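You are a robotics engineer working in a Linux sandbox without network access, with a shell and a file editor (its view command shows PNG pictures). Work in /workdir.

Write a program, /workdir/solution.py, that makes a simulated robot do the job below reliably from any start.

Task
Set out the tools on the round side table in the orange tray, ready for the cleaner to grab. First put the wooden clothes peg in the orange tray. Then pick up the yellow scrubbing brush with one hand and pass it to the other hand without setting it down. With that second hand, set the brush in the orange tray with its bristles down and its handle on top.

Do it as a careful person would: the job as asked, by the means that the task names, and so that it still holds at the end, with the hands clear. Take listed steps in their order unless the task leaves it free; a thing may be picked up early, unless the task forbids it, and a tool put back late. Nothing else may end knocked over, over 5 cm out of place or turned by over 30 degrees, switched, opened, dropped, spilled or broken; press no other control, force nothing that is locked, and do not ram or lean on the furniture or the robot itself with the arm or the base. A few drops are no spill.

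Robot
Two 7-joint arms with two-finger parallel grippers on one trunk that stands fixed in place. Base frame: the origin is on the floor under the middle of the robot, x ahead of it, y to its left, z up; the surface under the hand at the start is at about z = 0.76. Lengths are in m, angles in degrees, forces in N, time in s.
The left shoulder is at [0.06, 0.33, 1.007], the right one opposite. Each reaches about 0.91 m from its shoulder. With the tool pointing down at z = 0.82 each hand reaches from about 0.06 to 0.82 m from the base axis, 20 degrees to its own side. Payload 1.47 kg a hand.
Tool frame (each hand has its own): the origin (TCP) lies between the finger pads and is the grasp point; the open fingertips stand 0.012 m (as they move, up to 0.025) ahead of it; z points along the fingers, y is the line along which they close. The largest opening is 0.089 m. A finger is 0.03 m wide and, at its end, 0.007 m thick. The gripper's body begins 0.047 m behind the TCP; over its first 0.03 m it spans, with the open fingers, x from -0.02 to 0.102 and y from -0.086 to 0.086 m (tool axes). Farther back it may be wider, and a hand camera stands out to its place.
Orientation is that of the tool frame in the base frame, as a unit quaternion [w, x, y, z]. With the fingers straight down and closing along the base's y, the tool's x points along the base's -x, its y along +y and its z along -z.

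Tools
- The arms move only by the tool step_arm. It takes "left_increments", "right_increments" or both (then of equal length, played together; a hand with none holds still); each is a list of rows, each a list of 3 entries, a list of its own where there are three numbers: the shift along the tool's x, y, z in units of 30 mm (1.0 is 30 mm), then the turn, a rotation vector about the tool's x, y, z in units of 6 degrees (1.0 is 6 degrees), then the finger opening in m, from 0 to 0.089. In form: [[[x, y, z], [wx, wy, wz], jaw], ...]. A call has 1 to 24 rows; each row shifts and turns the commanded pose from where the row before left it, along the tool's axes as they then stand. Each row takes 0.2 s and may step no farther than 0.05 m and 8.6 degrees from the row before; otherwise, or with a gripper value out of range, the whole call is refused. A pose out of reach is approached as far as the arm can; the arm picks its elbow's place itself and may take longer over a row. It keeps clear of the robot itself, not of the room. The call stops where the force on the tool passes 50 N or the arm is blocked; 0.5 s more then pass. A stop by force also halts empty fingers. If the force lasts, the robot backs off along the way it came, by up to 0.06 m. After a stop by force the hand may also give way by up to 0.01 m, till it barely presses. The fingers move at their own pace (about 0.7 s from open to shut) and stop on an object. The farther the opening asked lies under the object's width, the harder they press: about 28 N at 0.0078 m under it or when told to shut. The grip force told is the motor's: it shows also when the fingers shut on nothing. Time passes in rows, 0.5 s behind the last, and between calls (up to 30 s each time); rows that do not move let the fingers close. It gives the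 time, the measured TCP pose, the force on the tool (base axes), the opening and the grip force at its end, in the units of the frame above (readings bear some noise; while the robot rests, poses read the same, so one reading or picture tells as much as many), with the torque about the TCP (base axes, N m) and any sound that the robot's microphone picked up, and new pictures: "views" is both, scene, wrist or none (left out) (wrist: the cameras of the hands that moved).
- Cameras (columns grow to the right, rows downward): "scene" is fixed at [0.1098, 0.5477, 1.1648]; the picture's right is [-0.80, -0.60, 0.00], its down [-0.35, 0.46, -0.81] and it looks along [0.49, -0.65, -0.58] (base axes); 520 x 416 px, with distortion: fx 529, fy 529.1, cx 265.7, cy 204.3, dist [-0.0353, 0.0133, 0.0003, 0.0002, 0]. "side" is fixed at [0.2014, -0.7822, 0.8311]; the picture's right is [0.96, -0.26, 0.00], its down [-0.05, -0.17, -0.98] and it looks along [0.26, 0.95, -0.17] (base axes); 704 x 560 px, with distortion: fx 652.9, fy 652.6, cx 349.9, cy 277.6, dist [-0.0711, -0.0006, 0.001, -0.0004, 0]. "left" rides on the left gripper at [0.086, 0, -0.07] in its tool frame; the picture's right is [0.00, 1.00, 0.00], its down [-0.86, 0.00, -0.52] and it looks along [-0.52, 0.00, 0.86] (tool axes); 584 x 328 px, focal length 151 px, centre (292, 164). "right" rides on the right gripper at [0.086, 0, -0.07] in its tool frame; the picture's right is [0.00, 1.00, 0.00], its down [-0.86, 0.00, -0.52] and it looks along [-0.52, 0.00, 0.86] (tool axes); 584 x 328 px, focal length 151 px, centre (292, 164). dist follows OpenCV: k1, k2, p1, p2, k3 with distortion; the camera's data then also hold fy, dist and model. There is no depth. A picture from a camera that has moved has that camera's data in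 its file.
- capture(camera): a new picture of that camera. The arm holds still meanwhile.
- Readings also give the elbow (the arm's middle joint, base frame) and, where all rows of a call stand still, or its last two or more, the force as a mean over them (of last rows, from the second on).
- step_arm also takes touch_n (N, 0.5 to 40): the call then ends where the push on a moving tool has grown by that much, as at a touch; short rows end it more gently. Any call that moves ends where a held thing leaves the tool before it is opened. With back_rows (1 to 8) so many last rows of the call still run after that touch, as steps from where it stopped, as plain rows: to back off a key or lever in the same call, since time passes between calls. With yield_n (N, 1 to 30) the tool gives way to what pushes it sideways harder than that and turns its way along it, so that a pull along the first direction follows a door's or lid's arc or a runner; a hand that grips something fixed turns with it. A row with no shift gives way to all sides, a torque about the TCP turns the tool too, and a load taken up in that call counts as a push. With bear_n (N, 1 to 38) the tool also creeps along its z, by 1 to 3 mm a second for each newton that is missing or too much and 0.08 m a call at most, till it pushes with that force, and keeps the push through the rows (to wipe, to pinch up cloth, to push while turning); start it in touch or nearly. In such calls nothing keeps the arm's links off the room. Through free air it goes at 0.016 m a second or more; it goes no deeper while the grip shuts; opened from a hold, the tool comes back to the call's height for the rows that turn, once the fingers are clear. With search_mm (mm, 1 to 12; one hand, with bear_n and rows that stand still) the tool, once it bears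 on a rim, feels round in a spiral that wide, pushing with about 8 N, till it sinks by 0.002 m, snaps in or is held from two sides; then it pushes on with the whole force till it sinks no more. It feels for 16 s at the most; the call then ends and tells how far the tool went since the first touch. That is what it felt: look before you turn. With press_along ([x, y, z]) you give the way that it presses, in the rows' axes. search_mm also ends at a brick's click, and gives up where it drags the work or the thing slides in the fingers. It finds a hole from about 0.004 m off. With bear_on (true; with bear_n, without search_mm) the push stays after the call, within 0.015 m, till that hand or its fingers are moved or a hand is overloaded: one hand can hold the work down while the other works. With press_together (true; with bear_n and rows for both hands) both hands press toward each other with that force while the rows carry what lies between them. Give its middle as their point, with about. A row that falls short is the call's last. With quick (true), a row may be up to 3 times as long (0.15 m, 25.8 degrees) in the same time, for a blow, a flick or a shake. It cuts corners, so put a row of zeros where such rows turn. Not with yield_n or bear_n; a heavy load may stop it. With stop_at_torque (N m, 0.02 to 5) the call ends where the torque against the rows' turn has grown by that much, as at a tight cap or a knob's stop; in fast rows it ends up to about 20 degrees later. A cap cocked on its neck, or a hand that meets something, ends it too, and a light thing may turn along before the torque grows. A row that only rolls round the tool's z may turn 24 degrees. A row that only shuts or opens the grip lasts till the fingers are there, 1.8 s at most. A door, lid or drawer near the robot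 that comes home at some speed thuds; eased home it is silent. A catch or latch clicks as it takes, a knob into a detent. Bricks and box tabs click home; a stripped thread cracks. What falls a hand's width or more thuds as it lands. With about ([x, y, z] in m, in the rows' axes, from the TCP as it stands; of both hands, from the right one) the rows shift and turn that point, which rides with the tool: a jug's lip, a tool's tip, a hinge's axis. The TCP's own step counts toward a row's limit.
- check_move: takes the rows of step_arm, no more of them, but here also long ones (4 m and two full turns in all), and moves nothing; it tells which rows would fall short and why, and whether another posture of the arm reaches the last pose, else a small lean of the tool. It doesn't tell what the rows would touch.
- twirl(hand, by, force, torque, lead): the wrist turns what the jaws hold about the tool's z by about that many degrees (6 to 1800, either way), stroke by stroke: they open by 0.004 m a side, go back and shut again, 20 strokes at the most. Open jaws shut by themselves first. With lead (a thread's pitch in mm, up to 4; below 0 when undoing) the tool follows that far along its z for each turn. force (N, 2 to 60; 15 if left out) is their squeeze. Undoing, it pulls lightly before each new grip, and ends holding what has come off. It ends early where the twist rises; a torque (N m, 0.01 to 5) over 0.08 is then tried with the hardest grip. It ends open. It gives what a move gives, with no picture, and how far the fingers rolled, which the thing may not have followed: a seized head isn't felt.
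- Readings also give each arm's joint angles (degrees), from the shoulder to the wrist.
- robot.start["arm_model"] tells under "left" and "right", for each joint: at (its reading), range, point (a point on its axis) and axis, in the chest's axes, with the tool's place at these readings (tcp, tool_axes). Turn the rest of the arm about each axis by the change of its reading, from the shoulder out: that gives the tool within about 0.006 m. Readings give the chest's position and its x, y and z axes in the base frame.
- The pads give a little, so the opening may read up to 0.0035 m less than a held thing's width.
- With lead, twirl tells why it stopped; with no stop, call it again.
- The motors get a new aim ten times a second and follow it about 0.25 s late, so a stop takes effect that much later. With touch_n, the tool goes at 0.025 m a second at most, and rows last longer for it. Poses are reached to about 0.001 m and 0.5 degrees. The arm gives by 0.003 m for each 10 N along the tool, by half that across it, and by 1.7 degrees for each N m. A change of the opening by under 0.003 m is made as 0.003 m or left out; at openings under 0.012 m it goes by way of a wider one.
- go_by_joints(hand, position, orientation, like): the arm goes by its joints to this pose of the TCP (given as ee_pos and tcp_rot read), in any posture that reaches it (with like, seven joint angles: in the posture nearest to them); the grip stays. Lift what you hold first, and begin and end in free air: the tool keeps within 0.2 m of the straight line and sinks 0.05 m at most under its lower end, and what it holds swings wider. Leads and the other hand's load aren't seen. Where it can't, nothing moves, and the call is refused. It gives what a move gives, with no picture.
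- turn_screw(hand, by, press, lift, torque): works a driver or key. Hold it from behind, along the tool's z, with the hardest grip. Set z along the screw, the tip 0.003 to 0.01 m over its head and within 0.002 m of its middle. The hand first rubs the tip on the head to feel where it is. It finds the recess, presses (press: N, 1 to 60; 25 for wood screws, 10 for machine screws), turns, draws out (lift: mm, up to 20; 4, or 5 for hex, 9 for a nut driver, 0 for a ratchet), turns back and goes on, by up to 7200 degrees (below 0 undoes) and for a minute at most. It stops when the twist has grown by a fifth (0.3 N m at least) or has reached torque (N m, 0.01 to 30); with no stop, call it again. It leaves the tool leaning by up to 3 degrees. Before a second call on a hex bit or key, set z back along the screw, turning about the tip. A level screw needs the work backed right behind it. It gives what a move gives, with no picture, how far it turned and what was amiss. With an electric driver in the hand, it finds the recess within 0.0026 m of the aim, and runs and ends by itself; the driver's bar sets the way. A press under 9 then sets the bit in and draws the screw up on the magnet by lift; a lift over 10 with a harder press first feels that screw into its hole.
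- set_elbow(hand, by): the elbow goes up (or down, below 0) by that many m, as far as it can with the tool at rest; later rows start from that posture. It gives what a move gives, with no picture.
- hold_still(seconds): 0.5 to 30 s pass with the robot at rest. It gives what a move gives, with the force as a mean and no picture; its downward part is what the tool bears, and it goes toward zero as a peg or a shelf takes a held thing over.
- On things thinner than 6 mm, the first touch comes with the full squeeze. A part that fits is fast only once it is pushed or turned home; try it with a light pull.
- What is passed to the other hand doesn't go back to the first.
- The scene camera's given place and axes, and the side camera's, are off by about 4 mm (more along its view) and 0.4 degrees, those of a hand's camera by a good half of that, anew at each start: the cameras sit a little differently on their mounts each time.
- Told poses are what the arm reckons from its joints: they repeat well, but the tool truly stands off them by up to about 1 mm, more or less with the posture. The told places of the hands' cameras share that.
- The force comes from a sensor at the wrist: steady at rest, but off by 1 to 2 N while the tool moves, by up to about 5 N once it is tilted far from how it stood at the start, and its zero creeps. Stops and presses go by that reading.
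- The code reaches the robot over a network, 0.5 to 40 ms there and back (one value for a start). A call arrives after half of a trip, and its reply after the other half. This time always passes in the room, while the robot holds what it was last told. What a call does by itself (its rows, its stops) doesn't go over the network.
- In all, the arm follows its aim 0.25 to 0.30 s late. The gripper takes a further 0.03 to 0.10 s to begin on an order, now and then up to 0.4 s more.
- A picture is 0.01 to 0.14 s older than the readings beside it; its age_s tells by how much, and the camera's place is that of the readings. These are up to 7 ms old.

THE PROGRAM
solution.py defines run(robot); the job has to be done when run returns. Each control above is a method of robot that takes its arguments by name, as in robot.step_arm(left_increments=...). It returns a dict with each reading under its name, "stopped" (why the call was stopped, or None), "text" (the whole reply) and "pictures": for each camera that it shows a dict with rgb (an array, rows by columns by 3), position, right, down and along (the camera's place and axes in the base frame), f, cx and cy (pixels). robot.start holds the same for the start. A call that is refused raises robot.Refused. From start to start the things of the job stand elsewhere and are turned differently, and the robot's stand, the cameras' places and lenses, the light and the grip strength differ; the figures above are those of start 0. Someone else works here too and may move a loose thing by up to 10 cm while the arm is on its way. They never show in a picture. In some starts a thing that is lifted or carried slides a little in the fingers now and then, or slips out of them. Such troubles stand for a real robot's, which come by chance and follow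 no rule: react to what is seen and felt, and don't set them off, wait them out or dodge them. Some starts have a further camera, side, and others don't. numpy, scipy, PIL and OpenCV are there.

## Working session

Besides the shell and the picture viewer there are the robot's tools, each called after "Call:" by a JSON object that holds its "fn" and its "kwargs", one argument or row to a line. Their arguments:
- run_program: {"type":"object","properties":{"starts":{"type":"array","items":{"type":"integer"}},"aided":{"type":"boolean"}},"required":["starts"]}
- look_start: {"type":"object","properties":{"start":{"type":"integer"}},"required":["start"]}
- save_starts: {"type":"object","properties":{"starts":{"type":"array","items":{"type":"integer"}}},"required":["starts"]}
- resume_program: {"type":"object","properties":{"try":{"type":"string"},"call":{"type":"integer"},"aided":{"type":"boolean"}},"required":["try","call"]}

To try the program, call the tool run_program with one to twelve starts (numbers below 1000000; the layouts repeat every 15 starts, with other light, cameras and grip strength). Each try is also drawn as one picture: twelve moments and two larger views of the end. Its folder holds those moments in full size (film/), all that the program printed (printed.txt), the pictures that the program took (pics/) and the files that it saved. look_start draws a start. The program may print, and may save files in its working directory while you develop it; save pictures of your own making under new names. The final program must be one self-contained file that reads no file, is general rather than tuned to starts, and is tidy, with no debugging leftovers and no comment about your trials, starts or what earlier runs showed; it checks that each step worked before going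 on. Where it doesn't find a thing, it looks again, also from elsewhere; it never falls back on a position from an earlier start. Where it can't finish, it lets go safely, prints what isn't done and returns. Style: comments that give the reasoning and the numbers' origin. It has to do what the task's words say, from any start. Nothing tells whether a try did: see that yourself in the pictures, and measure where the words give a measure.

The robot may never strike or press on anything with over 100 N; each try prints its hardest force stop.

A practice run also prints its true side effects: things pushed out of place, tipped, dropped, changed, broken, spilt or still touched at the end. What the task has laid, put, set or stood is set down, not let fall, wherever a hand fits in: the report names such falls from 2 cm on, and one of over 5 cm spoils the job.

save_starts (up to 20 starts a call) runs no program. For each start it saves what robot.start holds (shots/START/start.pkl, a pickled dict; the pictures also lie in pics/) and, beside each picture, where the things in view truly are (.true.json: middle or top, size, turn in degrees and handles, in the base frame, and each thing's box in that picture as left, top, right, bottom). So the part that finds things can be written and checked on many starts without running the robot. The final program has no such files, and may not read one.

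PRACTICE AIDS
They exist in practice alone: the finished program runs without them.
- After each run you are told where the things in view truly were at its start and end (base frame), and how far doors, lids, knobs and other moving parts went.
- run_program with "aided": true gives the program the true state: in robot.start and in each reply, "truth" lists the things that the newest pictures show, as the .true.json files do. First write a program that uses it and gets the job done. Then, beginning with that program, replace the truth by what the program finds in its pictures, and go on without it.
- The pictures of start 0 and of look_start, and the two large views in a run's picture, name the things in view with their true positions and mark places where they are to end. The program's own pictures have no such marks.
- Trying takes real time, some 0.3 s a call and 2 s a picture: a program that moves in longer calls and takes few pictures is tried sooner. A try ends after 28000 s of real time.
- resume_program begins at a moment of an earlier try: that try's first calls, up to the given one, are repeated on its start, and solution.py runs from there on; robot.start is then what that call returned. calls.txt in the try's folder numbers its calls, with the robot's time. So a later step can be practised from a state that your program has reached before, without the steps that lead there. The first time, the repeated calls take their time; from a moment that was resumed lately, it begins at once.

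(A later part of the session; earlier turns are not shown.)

View /workdir/dev/m1.png

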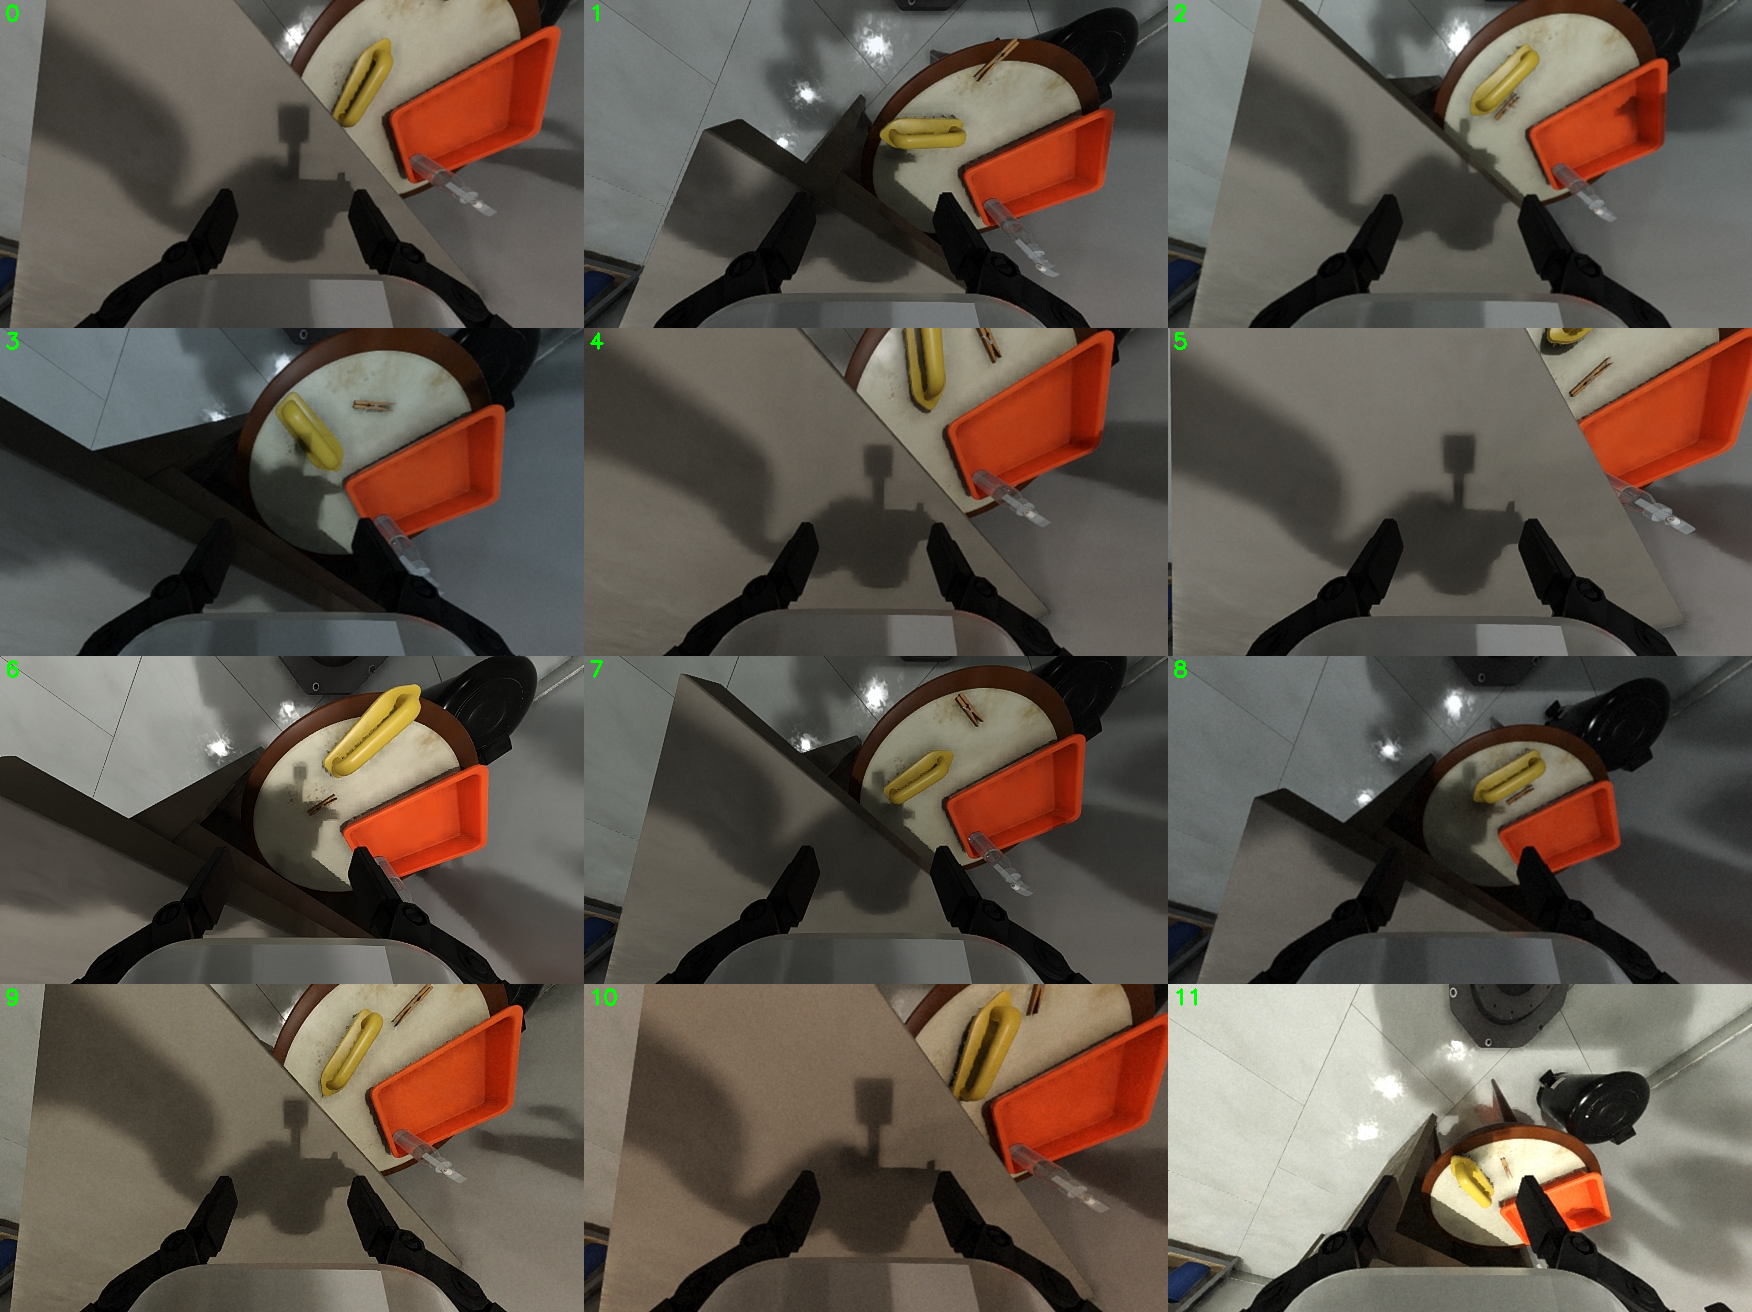

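View /workdir/dev/m2.png

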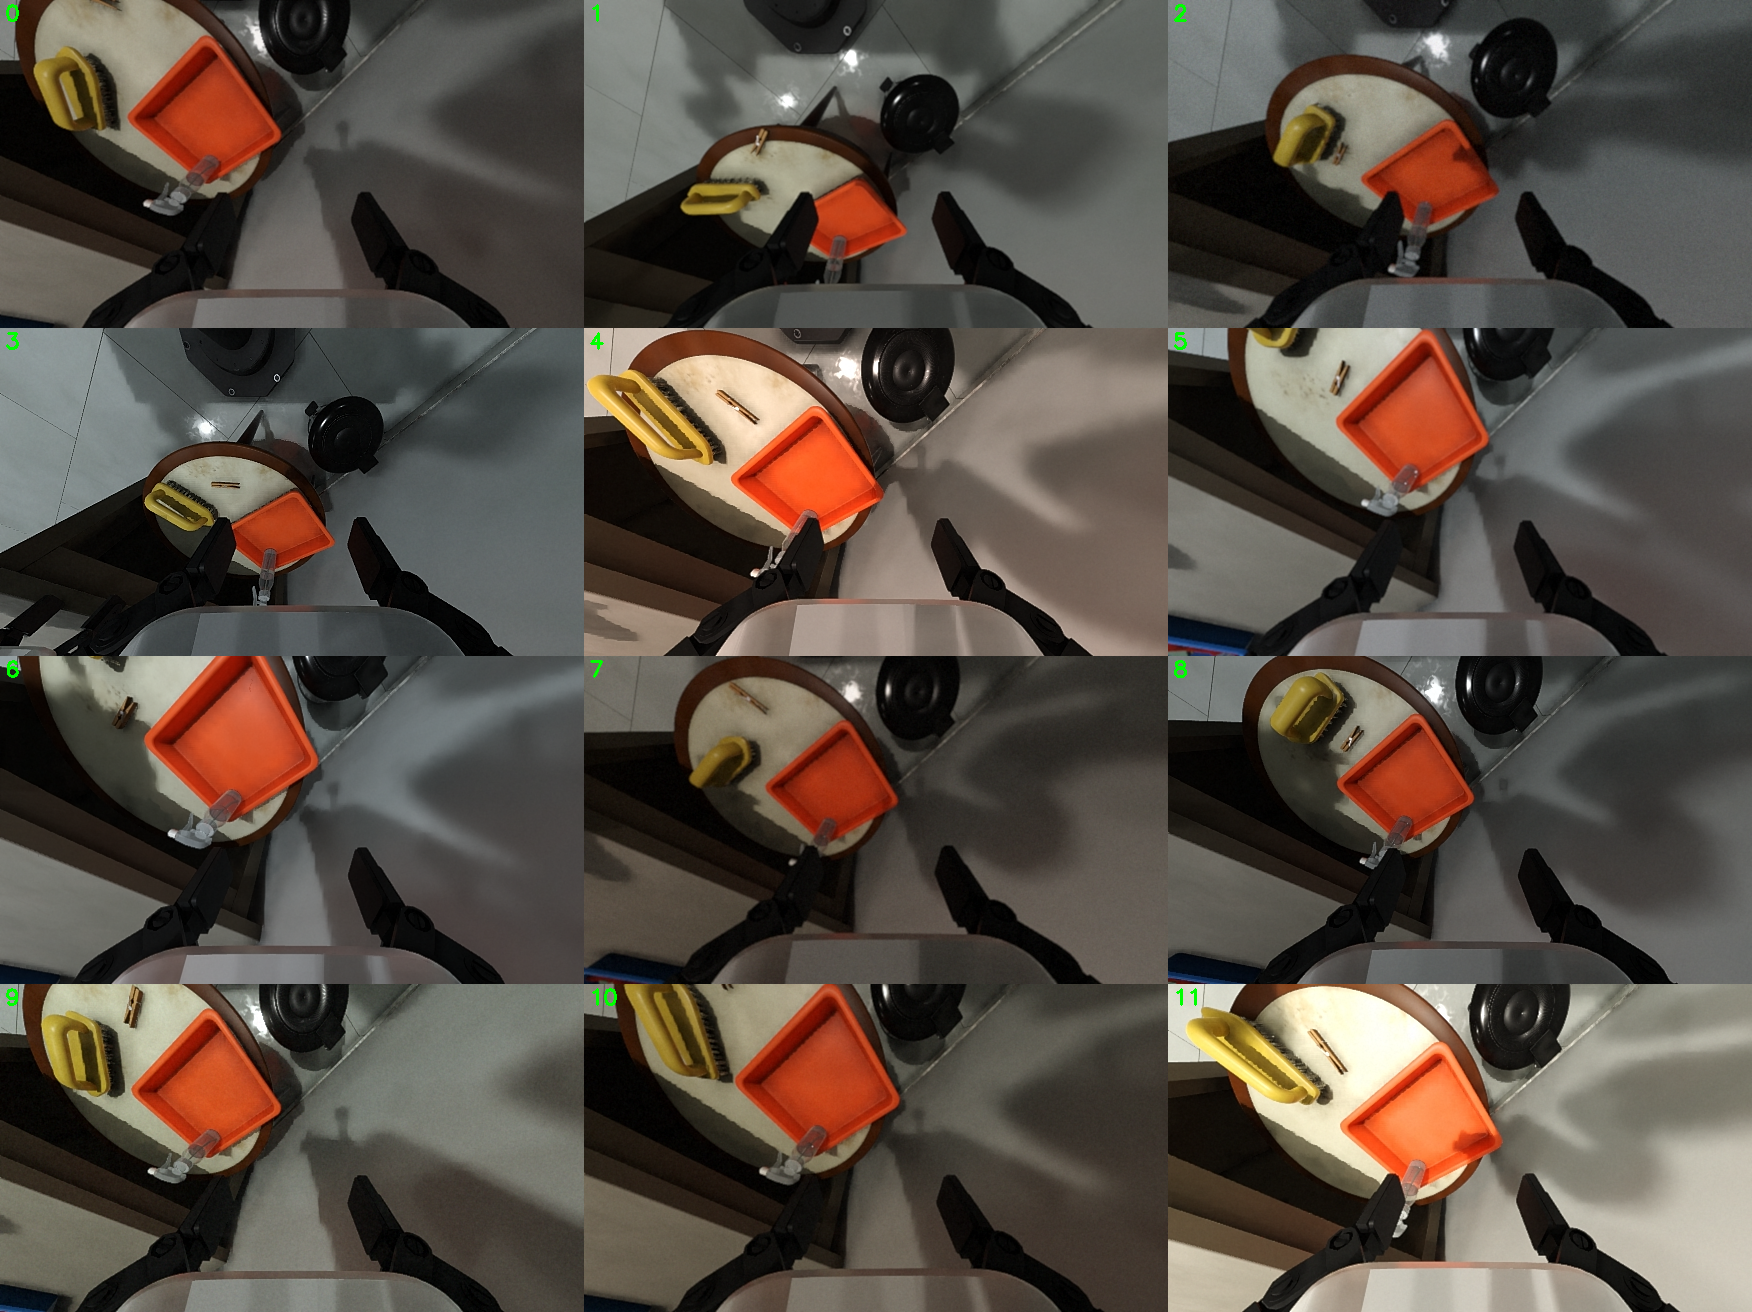

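View /workdir/dev/m3.png

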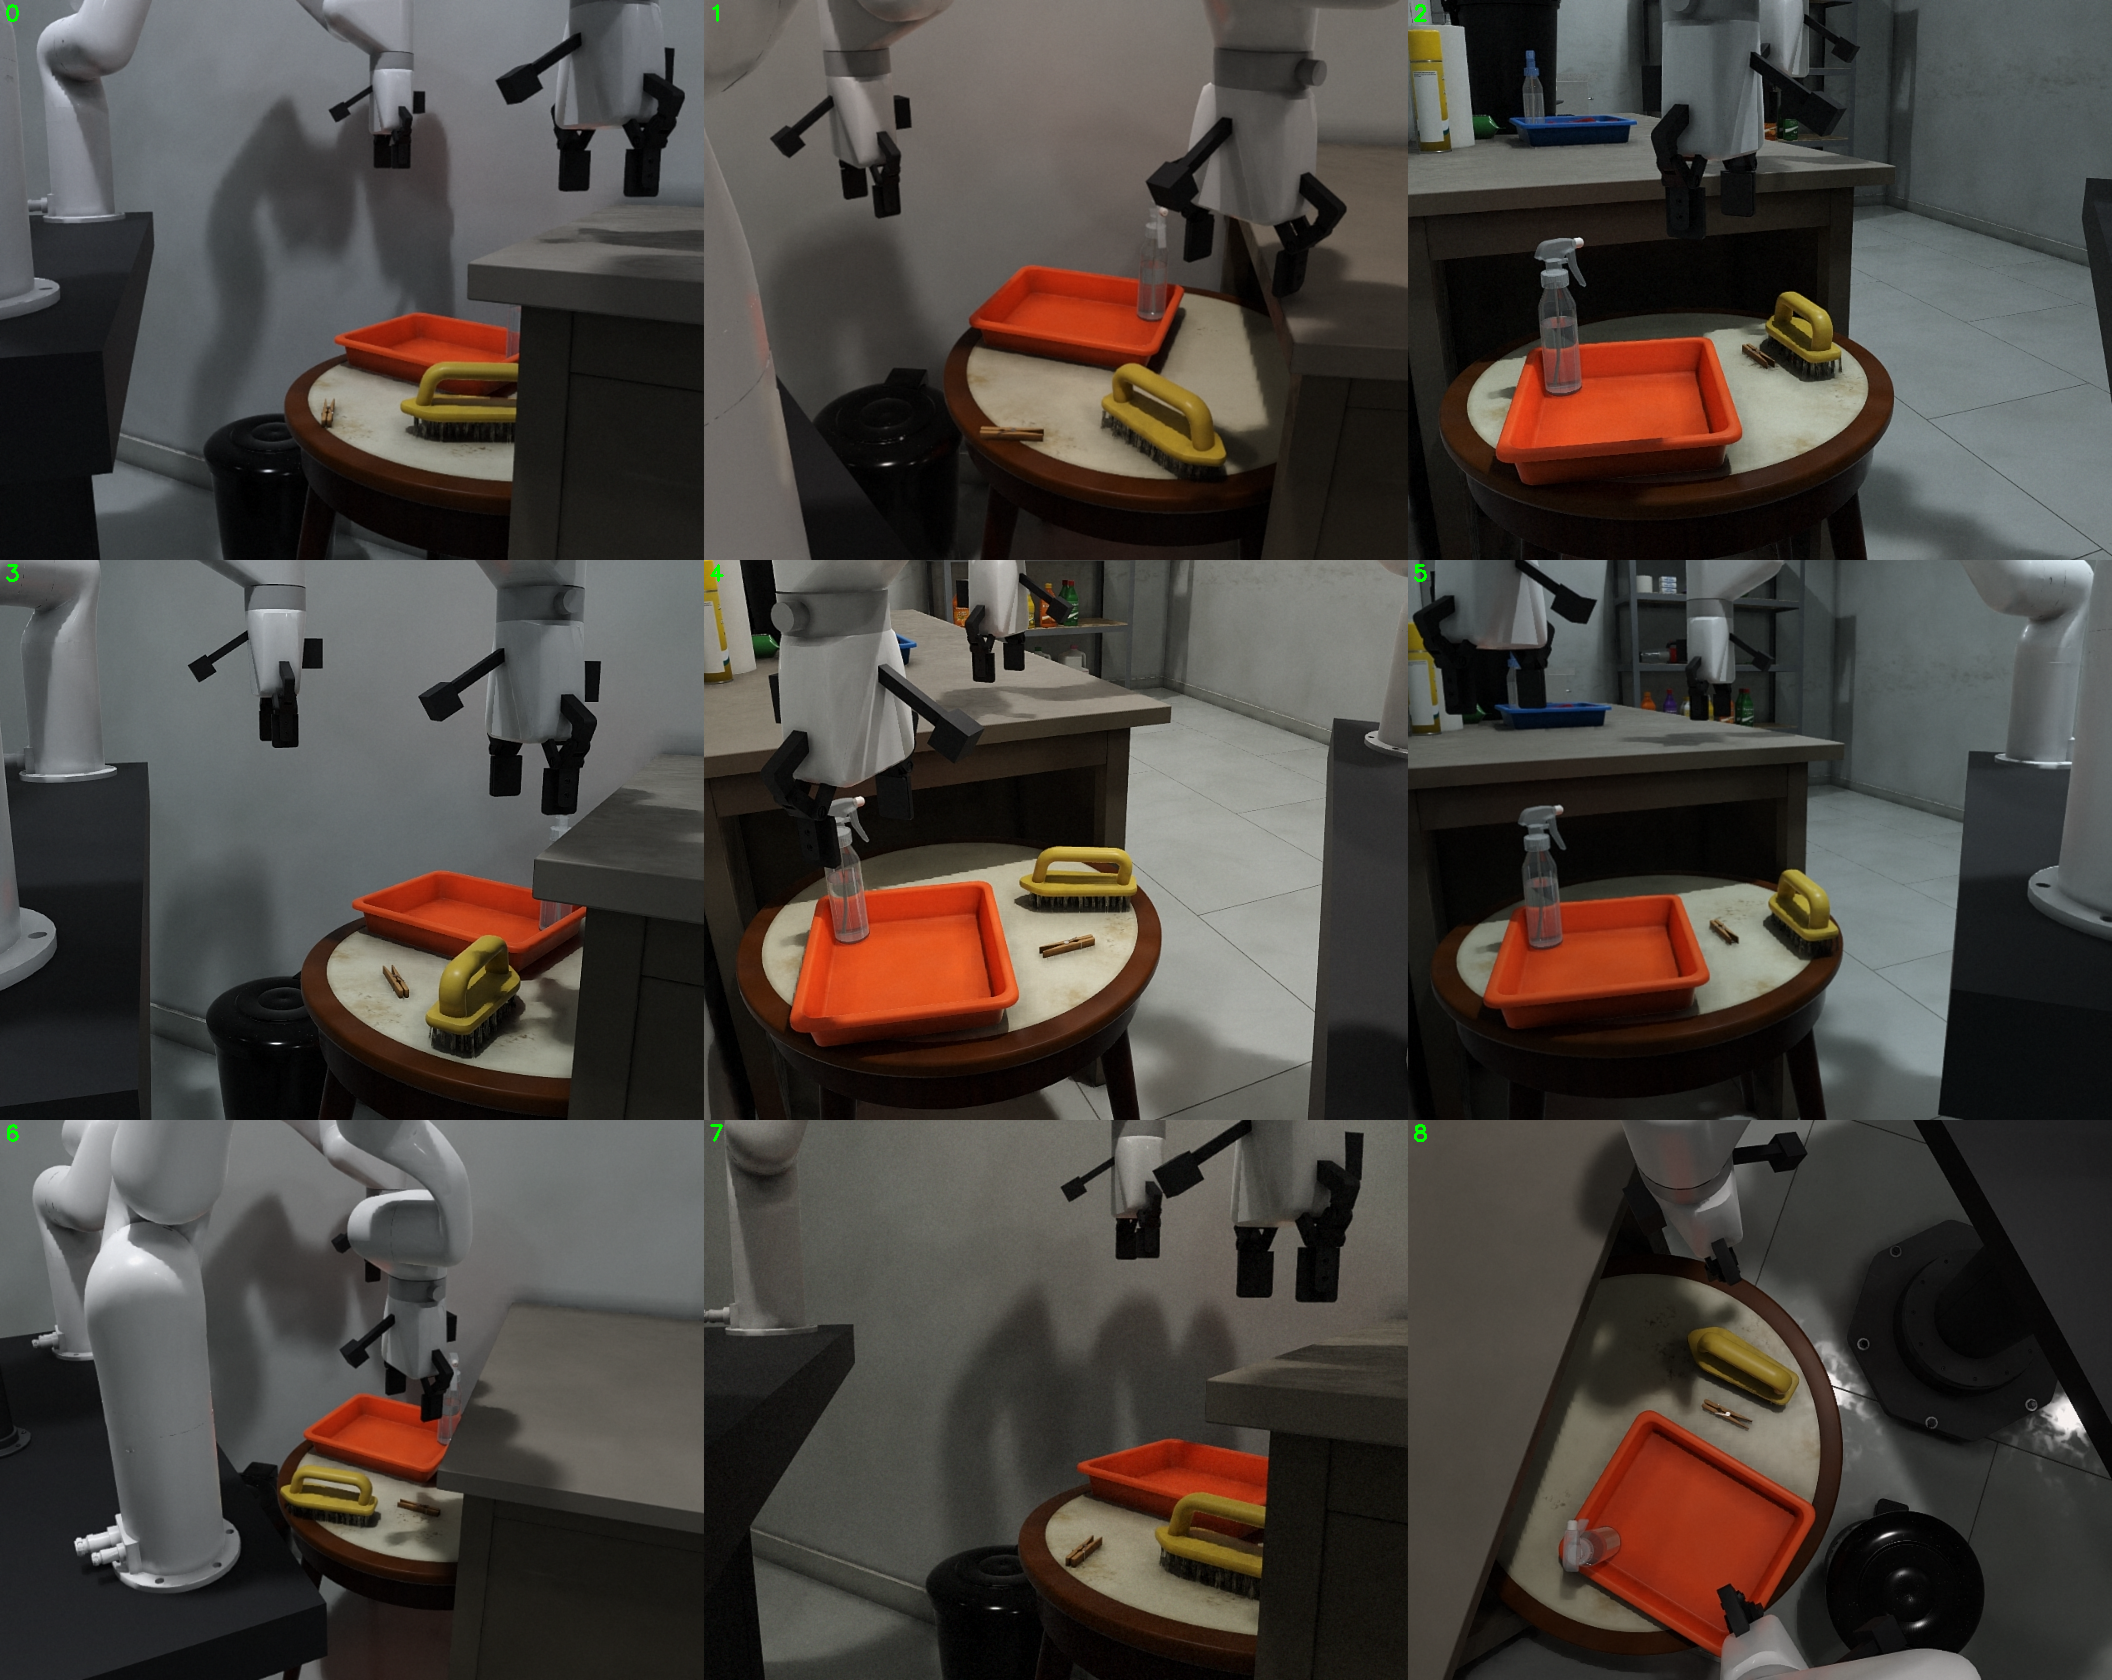

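```bash
cd /workdir; cat > dev/lib.py <<'E'
import pickle,json,glob,cv2,numpy as np
def load(i):
    s=pickle.load(open(f'/workdir/shots/{i}/start.pkl','rb'))
    T={}
    for f in glob.glob(f'/workdir/shots/{i}/pics/*.true.json'):
        for t in json.load(open(f))['things']: T[t['name']]=t
    return s,T
def axes(c): 
    return np.array([c['right'],c['down'],c['along']],float)
def proj(c,P):
    q=(np.asarray(P,float)-c['position'])@axes(c).T
    x=q[...,0]/q[...,2];y=q[...,1]/q[...,2]
    if 'dist' in c:
        k1,k2,p1,p2,k3=c['dist'];r2=x*x+y*y;k=1+k1*r2+k2*r2*r2+k3*r2**3
        x,y=x*k+2*p1*x*y+p2*(r2+2*x*x),y*k+p1*(r2+2*y*y)+2*p2*x*y
    return np.stack([c['f']*x+c['cx'],c.get('fy',c['f'])*y+c['cy']],-1)
def ray(c,uv):
    K=np.array([[c['f'],0,c['cx']],[0,c.get('fy',c['f']),c['cy']],[0,0,1.]])
    n=cv2.undistortPoints(np.array(uv,float).reshape(-1,1,2),K,np.array(c.get('dist',np.zeros(5)),float)).reshape(-1,2)
    return np.c_[n,np.ones(len(n))]@axes(c)
def onplane(c,uv,z):
    d=ray(c,uv);p=np.array(c['position']);return p+d*((z-p[2])/d[:,2:3])
def plane_view(c,o,ex,ey,w,h,res):
    gx,gy=np.meshgrid(np.arange(w)*res,np.arange(h)*res)
    P=np.array(o)+gx[...,None]*np.array(ex)+gy[...,None]*np.array(ey)
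    uv=proj(c,P).astype(np.float32)
    return cv2.remap(np.ascontiguousarray(c['rgb'][:,:,::-1]),uv[...,0],uv[...,1],cv2.INTER_CUBIC)
E
cat > dev/room.py <<'E'
import sys;sys.path.insert(0,'dev')
from lib import *
U=np.array([1,-1,0])/2**.5;V=np.array([1,1,0])/2**.5
rows=[]
for z,L in((0.76,[(0,'scene'),(1,'scene'),(14,'scene'),(9,'scene')]),(0.0,[(0,'left'),(3,'left'),(9,'scene'),(1,'left')])):
  ims=[]
  for i,cam in L:
    s,T=load(i);c=np.array(T['plastic tray']['centre'])+[.0125,-.1315,0];c[2]=z
    im=plane_view(s['pictures'][cam],c-0.5*U+0.5*V,U,-V,400,400,0.0025)
    im=cv2.convertScaleAbs(im,alpha=1.6)
    for k in range(0,400,40):
        cv2.line(im,(k,0),(k,399),(0,255*(k==200),120),1);cv2.line(im,(0,k),(399,k),(0,255*(k==200),120),1)
    ims.append(im)
  rows.append(np.hstack(ims))
cv2.imwrite('dev/m1.png',np.vstack(rows))
E
python3 dev/room.py
```

```text
(no output)
```

View /workdir/dev/m1.png

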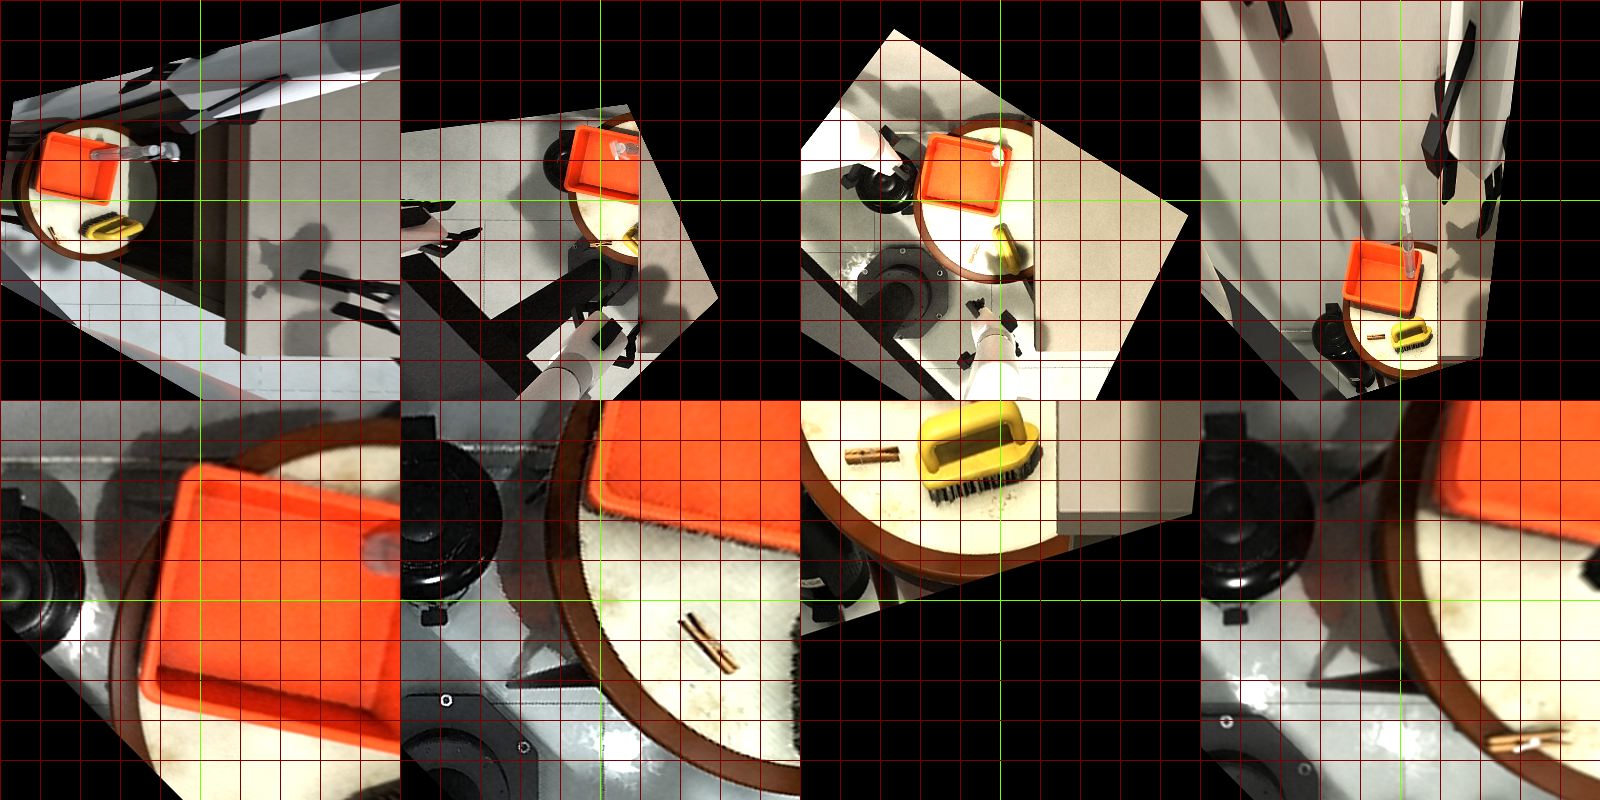

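```bash
cd /workdir; cat > dev/grip.py <<'E'
import sys;sys.path.insert(0,'dev')
from lib import *
from scipy.spatial.transform import Rotation as Ro
c_=[]
for i in range(20):
    s,T=load(i)
    for cam in('scene','side'):
        c=s['pictures'][cam]
        for h in('left','right'):
            p=np.array(s[h+'_ee_pos']);q=s[h+'_tcp_rot'];R=Ro.from_quat([*q[1:],q[0]]).as_matrix()
            uv=proj(c,[p,p-0.2*R[:,2]]);H,W=c['rgb'].shape[:2]
            if (uv>0).all() and (uv[:,0]<W).all() and (uv[:,1]<H).all():
                d=(p-0.1*R[:,2]-c['position']);D=np.linalg.norm(d);d=d@R/D
                c_.append((i,cam,h,d.round(2),round(D,2)))
for c in c_:print(c)
E
python3 dev/grip.py
```

```text
(0, 'scene', 'left', array([-0.8 , -0.44,  0.41]), np.float64(0.57))
(0, 'side', 'left', array([-0.32,  0.94, -0.09]), np.float64(1.14))
(1, 'scene', 'left', array([0.71, 0.47, 0.52]), np.float64(0.88))
(1, 'scene', 'right', array([ 0.74, -0.07,  0.67]), np.float64(0.65))
(1, 'side', 'left', array([-0.37,  0.92,  0.16]), np.float64(0.88))
(1, 'side', 'right', array([-0.78,  0.59,  0.2 ]), np.float64(0.6))
(2, 'scene', 'right', array([-0.66,  0.28,  0.7 ]), np.float64(0.55))
(3, 'scene', 'right', array([ 0.73, -0.06,  0.68]), np.float64(0.64))
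(3, 'side', 'left', array([-0.17,  0.98, -0.04]), np.float64(0.9))
(3, 'side', 'right', array([-0.5 ,  0.86, -0.  ]), np.float64(0.65))
(4, 'scene', 'left', array([-0.28,  0.88,  0.38]), np.float64(1.28))
(4, 'scene', 'right', array([-0.5 ,  0.71,  0.49]), np.float64(0.92))
(5, 'scene', 'right', array([-0.48,  0.75,  0.45]), np.float64(0.57))
(5, 'side', 'right', array([-0.39, -0.92, -0.04]), np.float64(1.06))
(6, 'side', 'left', array([-0.48,  0.86,  0.18]), np.float64(1.35))
(6, 'side', 'right', array([-0.5 ,  0.81,  0.32]), np.float64(0.95))
(7, 'scene', 'left', array([-0.66, -0.65,  0.38]), np.float64(0.91))
(7, 'scene', 'right', array([-0.46, -0.84,  0.31]), np.float64(1.25))
(8, 'side', 'right', array([ 0.1 , -0.41,  0.91]), np.float64(0.63))
(9, 'scene', 'right', array([-0.75,  0.57,  0.34]), np.float64(0.57))
(10, 'scene', 'left', array([-0.66, -0.63,  0.4 ]), np.float64(0.59))
(10, 'side', 'left', array([-0.59,  0.8 , -0.02]), np.float64(1.06))
(11, 'scene', 'right', array([0.29, 0.7 , 0.65]), np.float64(0.58))
(11, 'side', 'right', array([-0.19, -0.98,  0.03]), np.float64(0.9))
(12, 'scene', 'left', array([-0.28, -0.88,  0.39]), np.float64(0.55))
(12, 'side', 'left', array([-0.31,  0.9 ,  0.29]), np.float64(2.08))
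(12, 'side', 'right', array([-0.42,  0.83,  0.36]), np.float64(1.8))
(13, 'scene', 'left', array([-0.6 , -0.54,  0.6 ]), np.float64(0.88))
(13, 'scene', 'right', array([-0.45, -0.76,  0.48]), np.float64(1.18))
(13, 'side', 'right', array([-0.74,  0.65,  0.18]), np.float64(0.65))
(14, 'scene', 'left', array([0.13, 0.37, 0.92]), np.float64(0.67))
(14, 'scene', 'right', array([ 0.28, -0.32,  0.91]), np.float64(0.69))
(14, 'side', 'left', array([-0.66, -0.72,  0.19]), np.float64(0.55))
(14, 'side', 'right', array([-0.28, -0.95,  0.12]), np.float64(0.91))
(15, 'scene', 'left', array([0.58, 0.54, 0.6 ]), np.float64(0.71))
(15, 'scene', 'right', array([ 0.75, -0.18,  0.64]), np.float64(0.6))
(15, 'side', 'left', array([-0.42,  0.91, -0.01]), np.float64(1.42))
(15, 'side', 'right', array([-0.57,  0.82, -0.06]), np.float64(0.97))
(16, 'scene', 'left', array([0.68, 0.5 , 0.54]), np.float64(0.7))
(16, 'scene', 'right', array([ 0.79, -0.21,  0.57]), np.float64(0.64))
(16, 'side', 'left', array([-0.66, -0.75, -0.07]), np.float64(0.99))
(16, 'side', 'right', array([-0.46, -0.89, -0.06]), np.float64(1.38))
(17, 'side', 'left', array([-0.75, -0.65,  0.1 ]), np.float64(1.41))
(17, 'side', 'right', array([-0.54, -0.83,  0.16]), np.float64(1.62))
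(18, 'scene', 'left', array([0.71, 0.3 , 0.64]), np.float64(0.77))
(18, 'scene', 'right', array([ 0.61, -0.19,  0.77]), np.float64(0.6))
(18, 'side', 'left', array([-0.33,  0.94,  0.06]), np.float64(0.91))
```

```bash
cd /workdir; cat > dev/base.py <<'E'
import numpy as np, pickle, cv2
from scipy.spatial.transform import Rotation as Ro
def down(yaw,tilt=0,roll=0):
    # tool x (camera side) towards yaw; body leaning to +x by tilt, to +y by roll
    a=np.radians(yaw)
    R=np.array([[np.cos(a),np.sin(a),0],[np.sin(a),-np.cos(a),0],[0,0,-1.]]).T
    return R@Ro.from_euler('x',roll,degrees=True).as_matrix()@Ro.from_euler('y',-tilt,degrees=True).as_matrix()
class B:
    def __init__(s,robot):
        s.r=robot;s.last=robot.start;s.jaw={h:robot.start[h+'_grip_width'] for h in('left','right')};s.log=[]
    def pose(s,h):
        q=s.last[h+'_tcp_rot'];return np.array(s.last[h+'_ee_pos']),Ro.from_quat([*q[1:],q[0]]).as_matrix()
    def rows(s,h,p1,R1,jaw,step=0.03,turn=7):
        p,R=s.pose(h);rv=Ro.from_matrix(R.T@R1).as_rotvec()
        n=int(max(1,np.ceil(np.linalg.norm(p1-p)/step),np.ceil(np.degrees(np.linalg.norm(rv))/turn)))
        out=[]
        for k in range(n):
            Rk=R@Ro.from_rotvec(rv*k/n).as_matrix()
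            out.append([(Rk.T@(p1-p)/n/0.03).tolist(),(np.degrees(rv)/n/6).tolist(),float(jaw)])
        return out
    def go(s,h,p1=None,R1=None,jaw=None,step=0.03,turn=7,**kw):
        p,R=s.pose(h);p1=p if p1 is None else np.array(p1,float);R1=R if R1 is None else R1
        if jaw is not None:s.jaw[h]=jaw
        rows=s.rows(h,p1,R1,s.jaw[h],step,turn)
        for k in range(0,len(rows),24):
            s.last=s.r.step_arm(**{h+'_increments':rows[k:k+24]},**kw)
            if s.last['stopped']:break
        p,R=s.pose(h)
        print(h,'t',s.last['t'],'err',((p-p1)*1000).round(1),round(np.degrees(Ro.from_matrix(R.T@R1).magnitude()),1),s.last['stopped'],s.last[h+'_wrist_force'],s.last[h+'_grip_width'],s.last[h+'_grasp_force'],s.last[h+'_joint angles'])
    def snap(s,cam,tag=''):
        r=s.r.capture(camera=cam);d={k:v for k,v in s.last.items() if k!='pictures'};d.update(r);s.log.append((tag,cam,d));return r
    def save(s):
        pickle.dump((s.r.start,s.log),open('log.pkl','wb'))
E
cat dev/base.py > solution.py; cat >> solution.py <<'E'
def run(robot):
    b=B(robot)
    b.go('left',[0.35,0.3,0.9])
    print(b.last['text'])
    P=[0.42,-0.2,0.80]
    c=robot.start['pictures']['side']['position']
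    az=np.degrees(np.arctan2(P[1]-c[1],P[0]-c[0]));print(az,c)
    b.go('right',P,down(az+90))
    for j in (0.089,0.0):
        b.go('right',jaw=j);b.go('right');r=b.snap('side')
    print(r.keys(),r['text'])
    b.go('right',P,down(az+135));b.snap('side')
    b.go('right',P,down(az+180))
    for j in (0.089,0.06,0.045,0.03,0.012,0.0):
        b.go('right',jaw=j);b.go('right');b.snap('side');b.snap('right')
    b.go('right',P,down(180))
    b.go('right',[0.38,0.0,0.76],jaw=0.089)
    cen=np.array([0.481,-0.064,0.563])
    for p,yaw,tilt in (([0.38,0,0.76],180,0),([0.45,0,0.74],180,-20),([0.45,-0.04,0.70],180,0),([0.45,-0.06,0.68],222,0),([0.45,-0.06,0.68],222,-20),([0.42,-0.1,0.66],222,20),([0.42,0,0.68],150,0),([0.42,0,0.66],132,20),([0.43,-0.01,0.64],132,0)):
        b.go('right',p,down(yaw,tilt));b.snap('right')
    b.save()
E
```

```text
(no output)
```

Call:
{"fn": "run_program", "kwargs": {
  "starts": [3],
  "aided": true
}}

```text
start 3: the program ran to its end; ended at 42 s after 55 calls; force stops 0; side effects: none; picture: runs/002_start3/film.png
truly, at the start (base frame, m): clothes peg middle [0.429, 0.042, 0.526], turned -94.0 degrees; orange tray top [0.589, 0.175, 0.524], turned -57.0 degrees; scrubbing brush middle [0.481, -0.064, 0.563], turned 42.0 degrees; clear spray bottle trigger middle [0.685, 0.115, 0.675], turned to -0.0 degrees (shut 0.0, open 20.0); spray head middle [0.694, 0.131, 0.621], turned 62.0 degrees; round side table middle [0.602, 0.043, 0.261], turned -45.0 degrees; spray bottle middle [0.698, 0.139, 0.596], turned 62.0 degrees; plastic tray middle [0.589, 0.175, 0.543], turned -57.0 degrees
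truly, at the end (base frame, m): clothes peg middle [0.429, 0.042, 0.526], turned -94.0 degrees; orange tray top [0.589, 0.175, 0.524], turned -57.0 degrees; scrubbing brush middle [0.481, -0.064, 0.563], turned 42.0 degrees; round side table middle [0.602, 0.043, 0.261], turned -45.0 degrees; plastic tray middle [0.589, 0.175, 0.543], turned -57.0 degrees; clear spray bottle trigger middle [0.685, 0.115, 0.675], turned to -0.0 degrees (shut 0.0, open 20.0); spray head middle [0.694, 0.131, 0.621], turned 62.0 degrees; spray bottle middle [0.698, 0.139, 0.596], turned 62.0 degrees
truly, parts that move: clear spray bottle trigger turns from 0 (shut) to 20 (open) degrees: -0 at the start, -0 to -0 on the way, -0 at the end
0.0 None [0.1, 0.1, 0.4] 0.0888 0.1 [-68.4, 56.9, 89.5, 140.7, -68.0, 64.6, -175.4]
right t 15.0 err [0. 0. 0.] 0.0 None [0.2, 0.0, 0.4] 0.0601 0.2 [-68.4, 56.9, 89.5, 140.7, -68.0, 64.6, -175.4]
right t 15.8 err [0. 0. 0.] 0.0 None [0.1, -0.1, 0.0] 0.0601 0.0 [-68.4, 56.9, 89.5, 140.7, -68.0, 64.6, -175.4]
right t 16.8 err [0. 0. 0.] 0.0 None [-0.1, -0.1, 0.1] 0.0449 0.1 [-68.4, 56.9, 89.5, 140.7, -68.0, 64.6, -175.4]
right t 17.6 err [0. 0. 0.] 0.0 None [0.0, 0.0, 0.2] 0.0449 0.2 [-68.4, 56.9, 89.5, 140.7, -68.0, 64.6, -175.4]
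right t 18.7 err [0. 0. 0.] 0.0 None [0.0, -0.2, 0.2] 0.03 0.2 [-68.4, 56.9, 89.5, 140.7, -68.0, 64.6, -175.4]
right t 19.5 err [0. 0. 0.] 0.0 None [0.0, -0.1, 0.2] 0.03 0.0 [-68.4, 56.9, 89.5, 140.7, -68.0, 64.6, -175.4]
right t 20.5 err [0. 0. 0.] 0.0 None [-0.1, -0.1, 0.3] 0.012 0.0 [-68.4, 56.9, 89.5, 140.7, -68.0, 64.6, -175.4]
right t 21.3 err [0. 0. 0.] 0.0 None [-0.2, -0.1, 0.2] 0.012 0.1 [-68.4, 56.9, 89.5, 140.7, -68.0, 64.6, -175.4]
right t 22.4 err [0. 0. 0.] 0.0 None [-0.1, -0.1, 0.2] 0.0 17.9 [-68.4, 56.9, 89.5, 140.7, -68.0, 64.6, -175.4]
right t 23.2 err [0. 0. 0.] 0.0 None [0.1, -0.2, 0.3] 0.0 17.7 [-68.4, 56.9, 89.5, 140.7, -68.0, 64.6, -175.4]
right t 25.6 err [-0.2  0.   0.1] 0.4 None [-0.1, 0.1, 0.1] 0.0 17.8 [-68.2, 46.9, 87.7, 141.5, -61.4, 56.7, -116.2]
right t 27.6 err [ 0.8 -0.6  0.4] 0.4 None [0.1, -0.3, 0.2] 0.0888 0.1 [-21.9, 51.1, 70.4, 125.5, -63.7, 54.8, -91.5]
right t 28.4 err [-0.8  0.8  0.7] 0.4 None [0.0, 0.1, -0.2] 0.0888 0.0 [-21.6, 50.9, 70.4, 125.8, -64.2, 54.6, -91.4]
right t 29.6 err [ 0.  -0.3 -0.7] 0.4 None [0.4, 0.0, 0.4] 0.0888 0.1 [-15.0, 66.7, 65.5, 97.9, -47.5, 71.6, -115.3]
right t 31.0 err [ 0.1  0.  -0.1] 0.5 None [0.2, 0.0, 0.3] 0.0888 0.1 [-21.3, 57.9, 59.9, 118.2, -70.2, 51.6, -98.7]
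right t 33.1 err [ 0.3 -0.1  0.7] 0.3 None [-0.1, 0.0, 0.0] 0.0888 0.2 [-25.2, 62.0, 60.4, 119.4, -75.6, 52.4, -140.6]
right t 34.4 err [ 0.3  0.2 -0.4] 0.4 None [0.1, 0.2, 0.1] 0.0888 0.0 [-12.6, 67.2, 58.9, 100.3, -58.0, 74.7, -151.1]
right t 36.2 err [-0.4  0.3 -0.2] 0.4 None [0.1, 0.7, -0.4] 0.0888 0.1 [-37.4, 59.0, 53.2, 135.6, -118.4, 31.8, -112.1]
right t 39.1 err [ 0.4 -0.1 -0.2] 0.4 None [0.1, 0.0, 0.1] 0.0888 0.0 [-18.0, 67.7, 63.8, 115.9, -78.8, 58.0, -60.3]
right t 40.5 err [-0.2 -0.6  0.1] 0.3 None [-0.4, 0.1, 0.0] 0.0888 0.1 [-2.4, 63.7, 56.9, 112.8, -86.1, 68.4, -29.3]
right t 41.7 err [0.1 0.2 0.3] 0.3 None [-0.4, -0.1, 0.4] 0.0888 0.1 [-16.7, 70.5, 58.5, 113.6, -82.3, 53.9, -43.0]
```

```bash
cd /workdir; ls runs/002_start3 runs/002_start3/*/ | head -80; head -c 2500 runs/002_start3/printed.txt; cat > dev/grip.py <<'E'
import sys;sys.path.insert(0,'dev')
from lib import *
from scipy.spatial.transform import Rotation as Ro
st,log=pickle.load(open('runs/002_start3/log.pkl','rb'))
ims=[]
for tag,cam,s in log:
    if cam!='side':continue
    c=s['pictures'][cam];h='right'
    p=np.array(s[h+'_ee_pos']);q=s[h+'_tcp_rot'];R=Ro.from_quat([*q[1:],q[0]]).as_matrix()
    d=p-c['position'];d[2]=0;d/=np.linalg.norm(d);ex=np.cross(d,[0,0,1])
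    im=plane_view(c,p-0.12*ex+[0,0,0.24],ex,[0,0,-1],480,560,0.0005)
    im=cv2.convertScaleAbs(im,alpha=2.0)
    o=im.copy()
    for k in range(0,560,40):
        cv2.line(o,(k,0),(k,559),(0,255*(k==240),200),1);cv2.line(o,(0,k),(479,k),(0,255*(k==480),200),1)
    im=cv2.addWeighted(im,.6,o,.4,0)
    cv2.putText(im,str(s['right_grip_width']),(5,20),0,0.7,(0,255,0),2)
    ims.append(im)
ims=[ims[i] for i in (0,1,2,3,4,5,6,8)]
cv2.imwrite('dev/m1.png',np.vstack([np.hstack(ims[:4]),np.hstack(ims[4:8])]))
E
python3 dev/grip.py
```

```text
runs/002_start3:
calls.txt
film
film.png
log.pkl
pics
printed.txt
solution.py

runs/002_start3/film/:
00_0s.png
01_6s.png
02_6s.png
03_12s.png
04_17s.png
05_22s.png
06_22s.png
07_28s.png
08_33s.png
09_39s.png
10_39s.png
11_42s.png

runs/002_start3/pics/:
000_left.json
000_left.png
000_right.json
000_right.png
000_scene.json
000_scene.png
000_side.json
000_side.png
005_side.json
005_side.png
009_side.json
009_side.png
011_side.json
011_side.png
016_side.json
016_side.png
017_right.json
017_right.png
020_side.json
020_side.png
021_right.json
021_right.png
025_side.json
025_side.png
026_right.json
026_right.png
029_side.json
029_side.png
030_right.json
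030_right.png
033_side.json
033_side.png
034_right.json
034_right.png
038_side.json
038_side.png
039_right.json
039_right.png
044_right.json
044_right.png
046_right.json
046_right.png
048_right.json
048_right.png
051_right.json
051_right.png
053_right.json
053_right.png
055_right.json
055_right.png
058_right.json
058_right.png
060_right.json
060_right.png
062_right.json
062_right.png
left t 1.6 err [-0.7  0.2 -0.1] 0.2 None [-0.1, -0.1, -0.1] 0.0888 0.1 [36.2, -36.0, -29.9, 156.7, -20.2, 57.1, -157.3]
t: 1.6
left_ee_pos: [0.3493, 0.3002, 0.8999]
left_tcp_rot: [0.001, -0.001, 1.0, -0.002]
left_wrist_force: [-0.1, -0.1, -0.1]
left_moment: [0.01, -0.02, 0.01]
left_grip_width: 0.0888
left_grasp_force: 0.1
left_joint angles: [36.2, -36.0, -29.9, 156.7, -20.2, 57.1, -157.3]
left_elbow: [-0.034, 0.4312, 1.2709]
right_ee_pos: [0.5054, -0.1031, 0.7674]
right_tcp_rot: [-0.001, 0.0, 1.0, 0.0]
right_wrist_force: [-0.1, 0.3, 0.3]
right_moment: [-0.04, -0.02, 0.0]
right_grip_width: 0.0888
right_grasp_force: 0.1
right_joint angles: [-2.0, 27.5, 29.3, 120.9, -22.1, 36.9, -137.5]
right_elbow: [0.2369, -0.31, 1.2458]
left joints allow a turn about the tool's z of: [50.0, -360.0]
chest position: [0.0, 0.0001, 1.007]
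chest axes: [[1.0, 0.0, 0.0], [0.0, 1.0, 0.0], [0.0, 0.0, 1.0]]
62.55025485320265 [ 0.177  -0.6678  0.8677]
right t 3.3 err [-0.3 -0.8 -0.1] 0.3 None [-0.3, -0.1, 0.0] 0.0888 0.1 [-12.2, 1.9, 31.8, 147.0, -1.9, 31.1, -131.5]
right t 4.1 err [0.3 0.4 0. ] 0.1 None [-0.4, -0.2, 0.1] 0.0888 0.0 [-12.2, 2.0, 31.8, 146.9, -2.0, 31.2, -131.4]
right t 4.9 err [0. 0. 0.] 0.0 None [-0.4, -0.2, -0.1] 0.0888 0.2 [-12.2, 2.0, 31.8, 146.9, -2.0, 31.2, -131.4]
right t 6.3 err [0. 0. 0.] 0.0 None [-0.4, -0.1, 0.1] 0.0 16.1 [-12.2, 2.0, 31.8, 146.9, -2.0, 31.2, -131.4]
right t 7.1 err [0. 0. 0.] 0.0 None [-0.3, -0.1, 0.0] 0.0 16.4 [-12.2, 2.0, 31.8, 146.9, -2.0, 31.2, -131.4]
dict_keys(['stopped', 'text', 'taken', 'truth', 'pictures']) taken
right t 9.1 err [-0.3  0.7  0.2] 0.4 None [-0.5, -0.1, 0.4] 0.0 16.5 [-12.8, 2.3, 32.6, 146.4, -2.3, 32.0, -175.8]
right t 11.6 err [1.  0.4 0.3] 0.2 None [0.2, 0.0, 0.0] 0.0 16.3 [-68.3, 57.0, 89.6, 140.6, -68.0, 64.7, -175.3]
right t 12.9 err [-0.4 -0.2 -0.3] 0.0 None [-0.1, 0.1, 0.5] 0.0888 0.0 [-68.4, 56.9, 89.5, 140.7, -68.0, 64.6, -175.4]
right t 13.7 err [-0.1  0.   0. ] 0.0 None [0.1, 0.1, 0.4] 0.0888 0.1 [-68.4, 56.9, 89.5, 140.7, -68.0, 64.6, -175.4]
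right t 15.0 err [0. 0. 0.] 0.0 None [0.2, 0.0, 0.4] 0.0601 0.2 [-68.4, 56.9, 89.5, 140.7, -68.0, 64.6, -175.4]
right t 15.8 err [0. 0. 0.] 0.0 None [0.1, -0.1, 0.0] 0.0601 0.0 [-68.4, 56.9, 89.5, 140.7, -68.0, 64.6, -175.4]
right t 16.8 err [0. 0. 0.] 0.0 None [-0.1, -0.1, 0.1] 0.0449 0.1 [-68.4, 56.9, 89.5, 140.7, -68.0, 64.6, -175.4]
right t 17.6 err [0. 0. 0.] 0.0 None [0.0, 0.0, 0.2] 0.0449 0.2 [-68.4, 56.9, 89.5, 140.7, -68.0, 64.6, -175.4]
right t 18.7 err [
```

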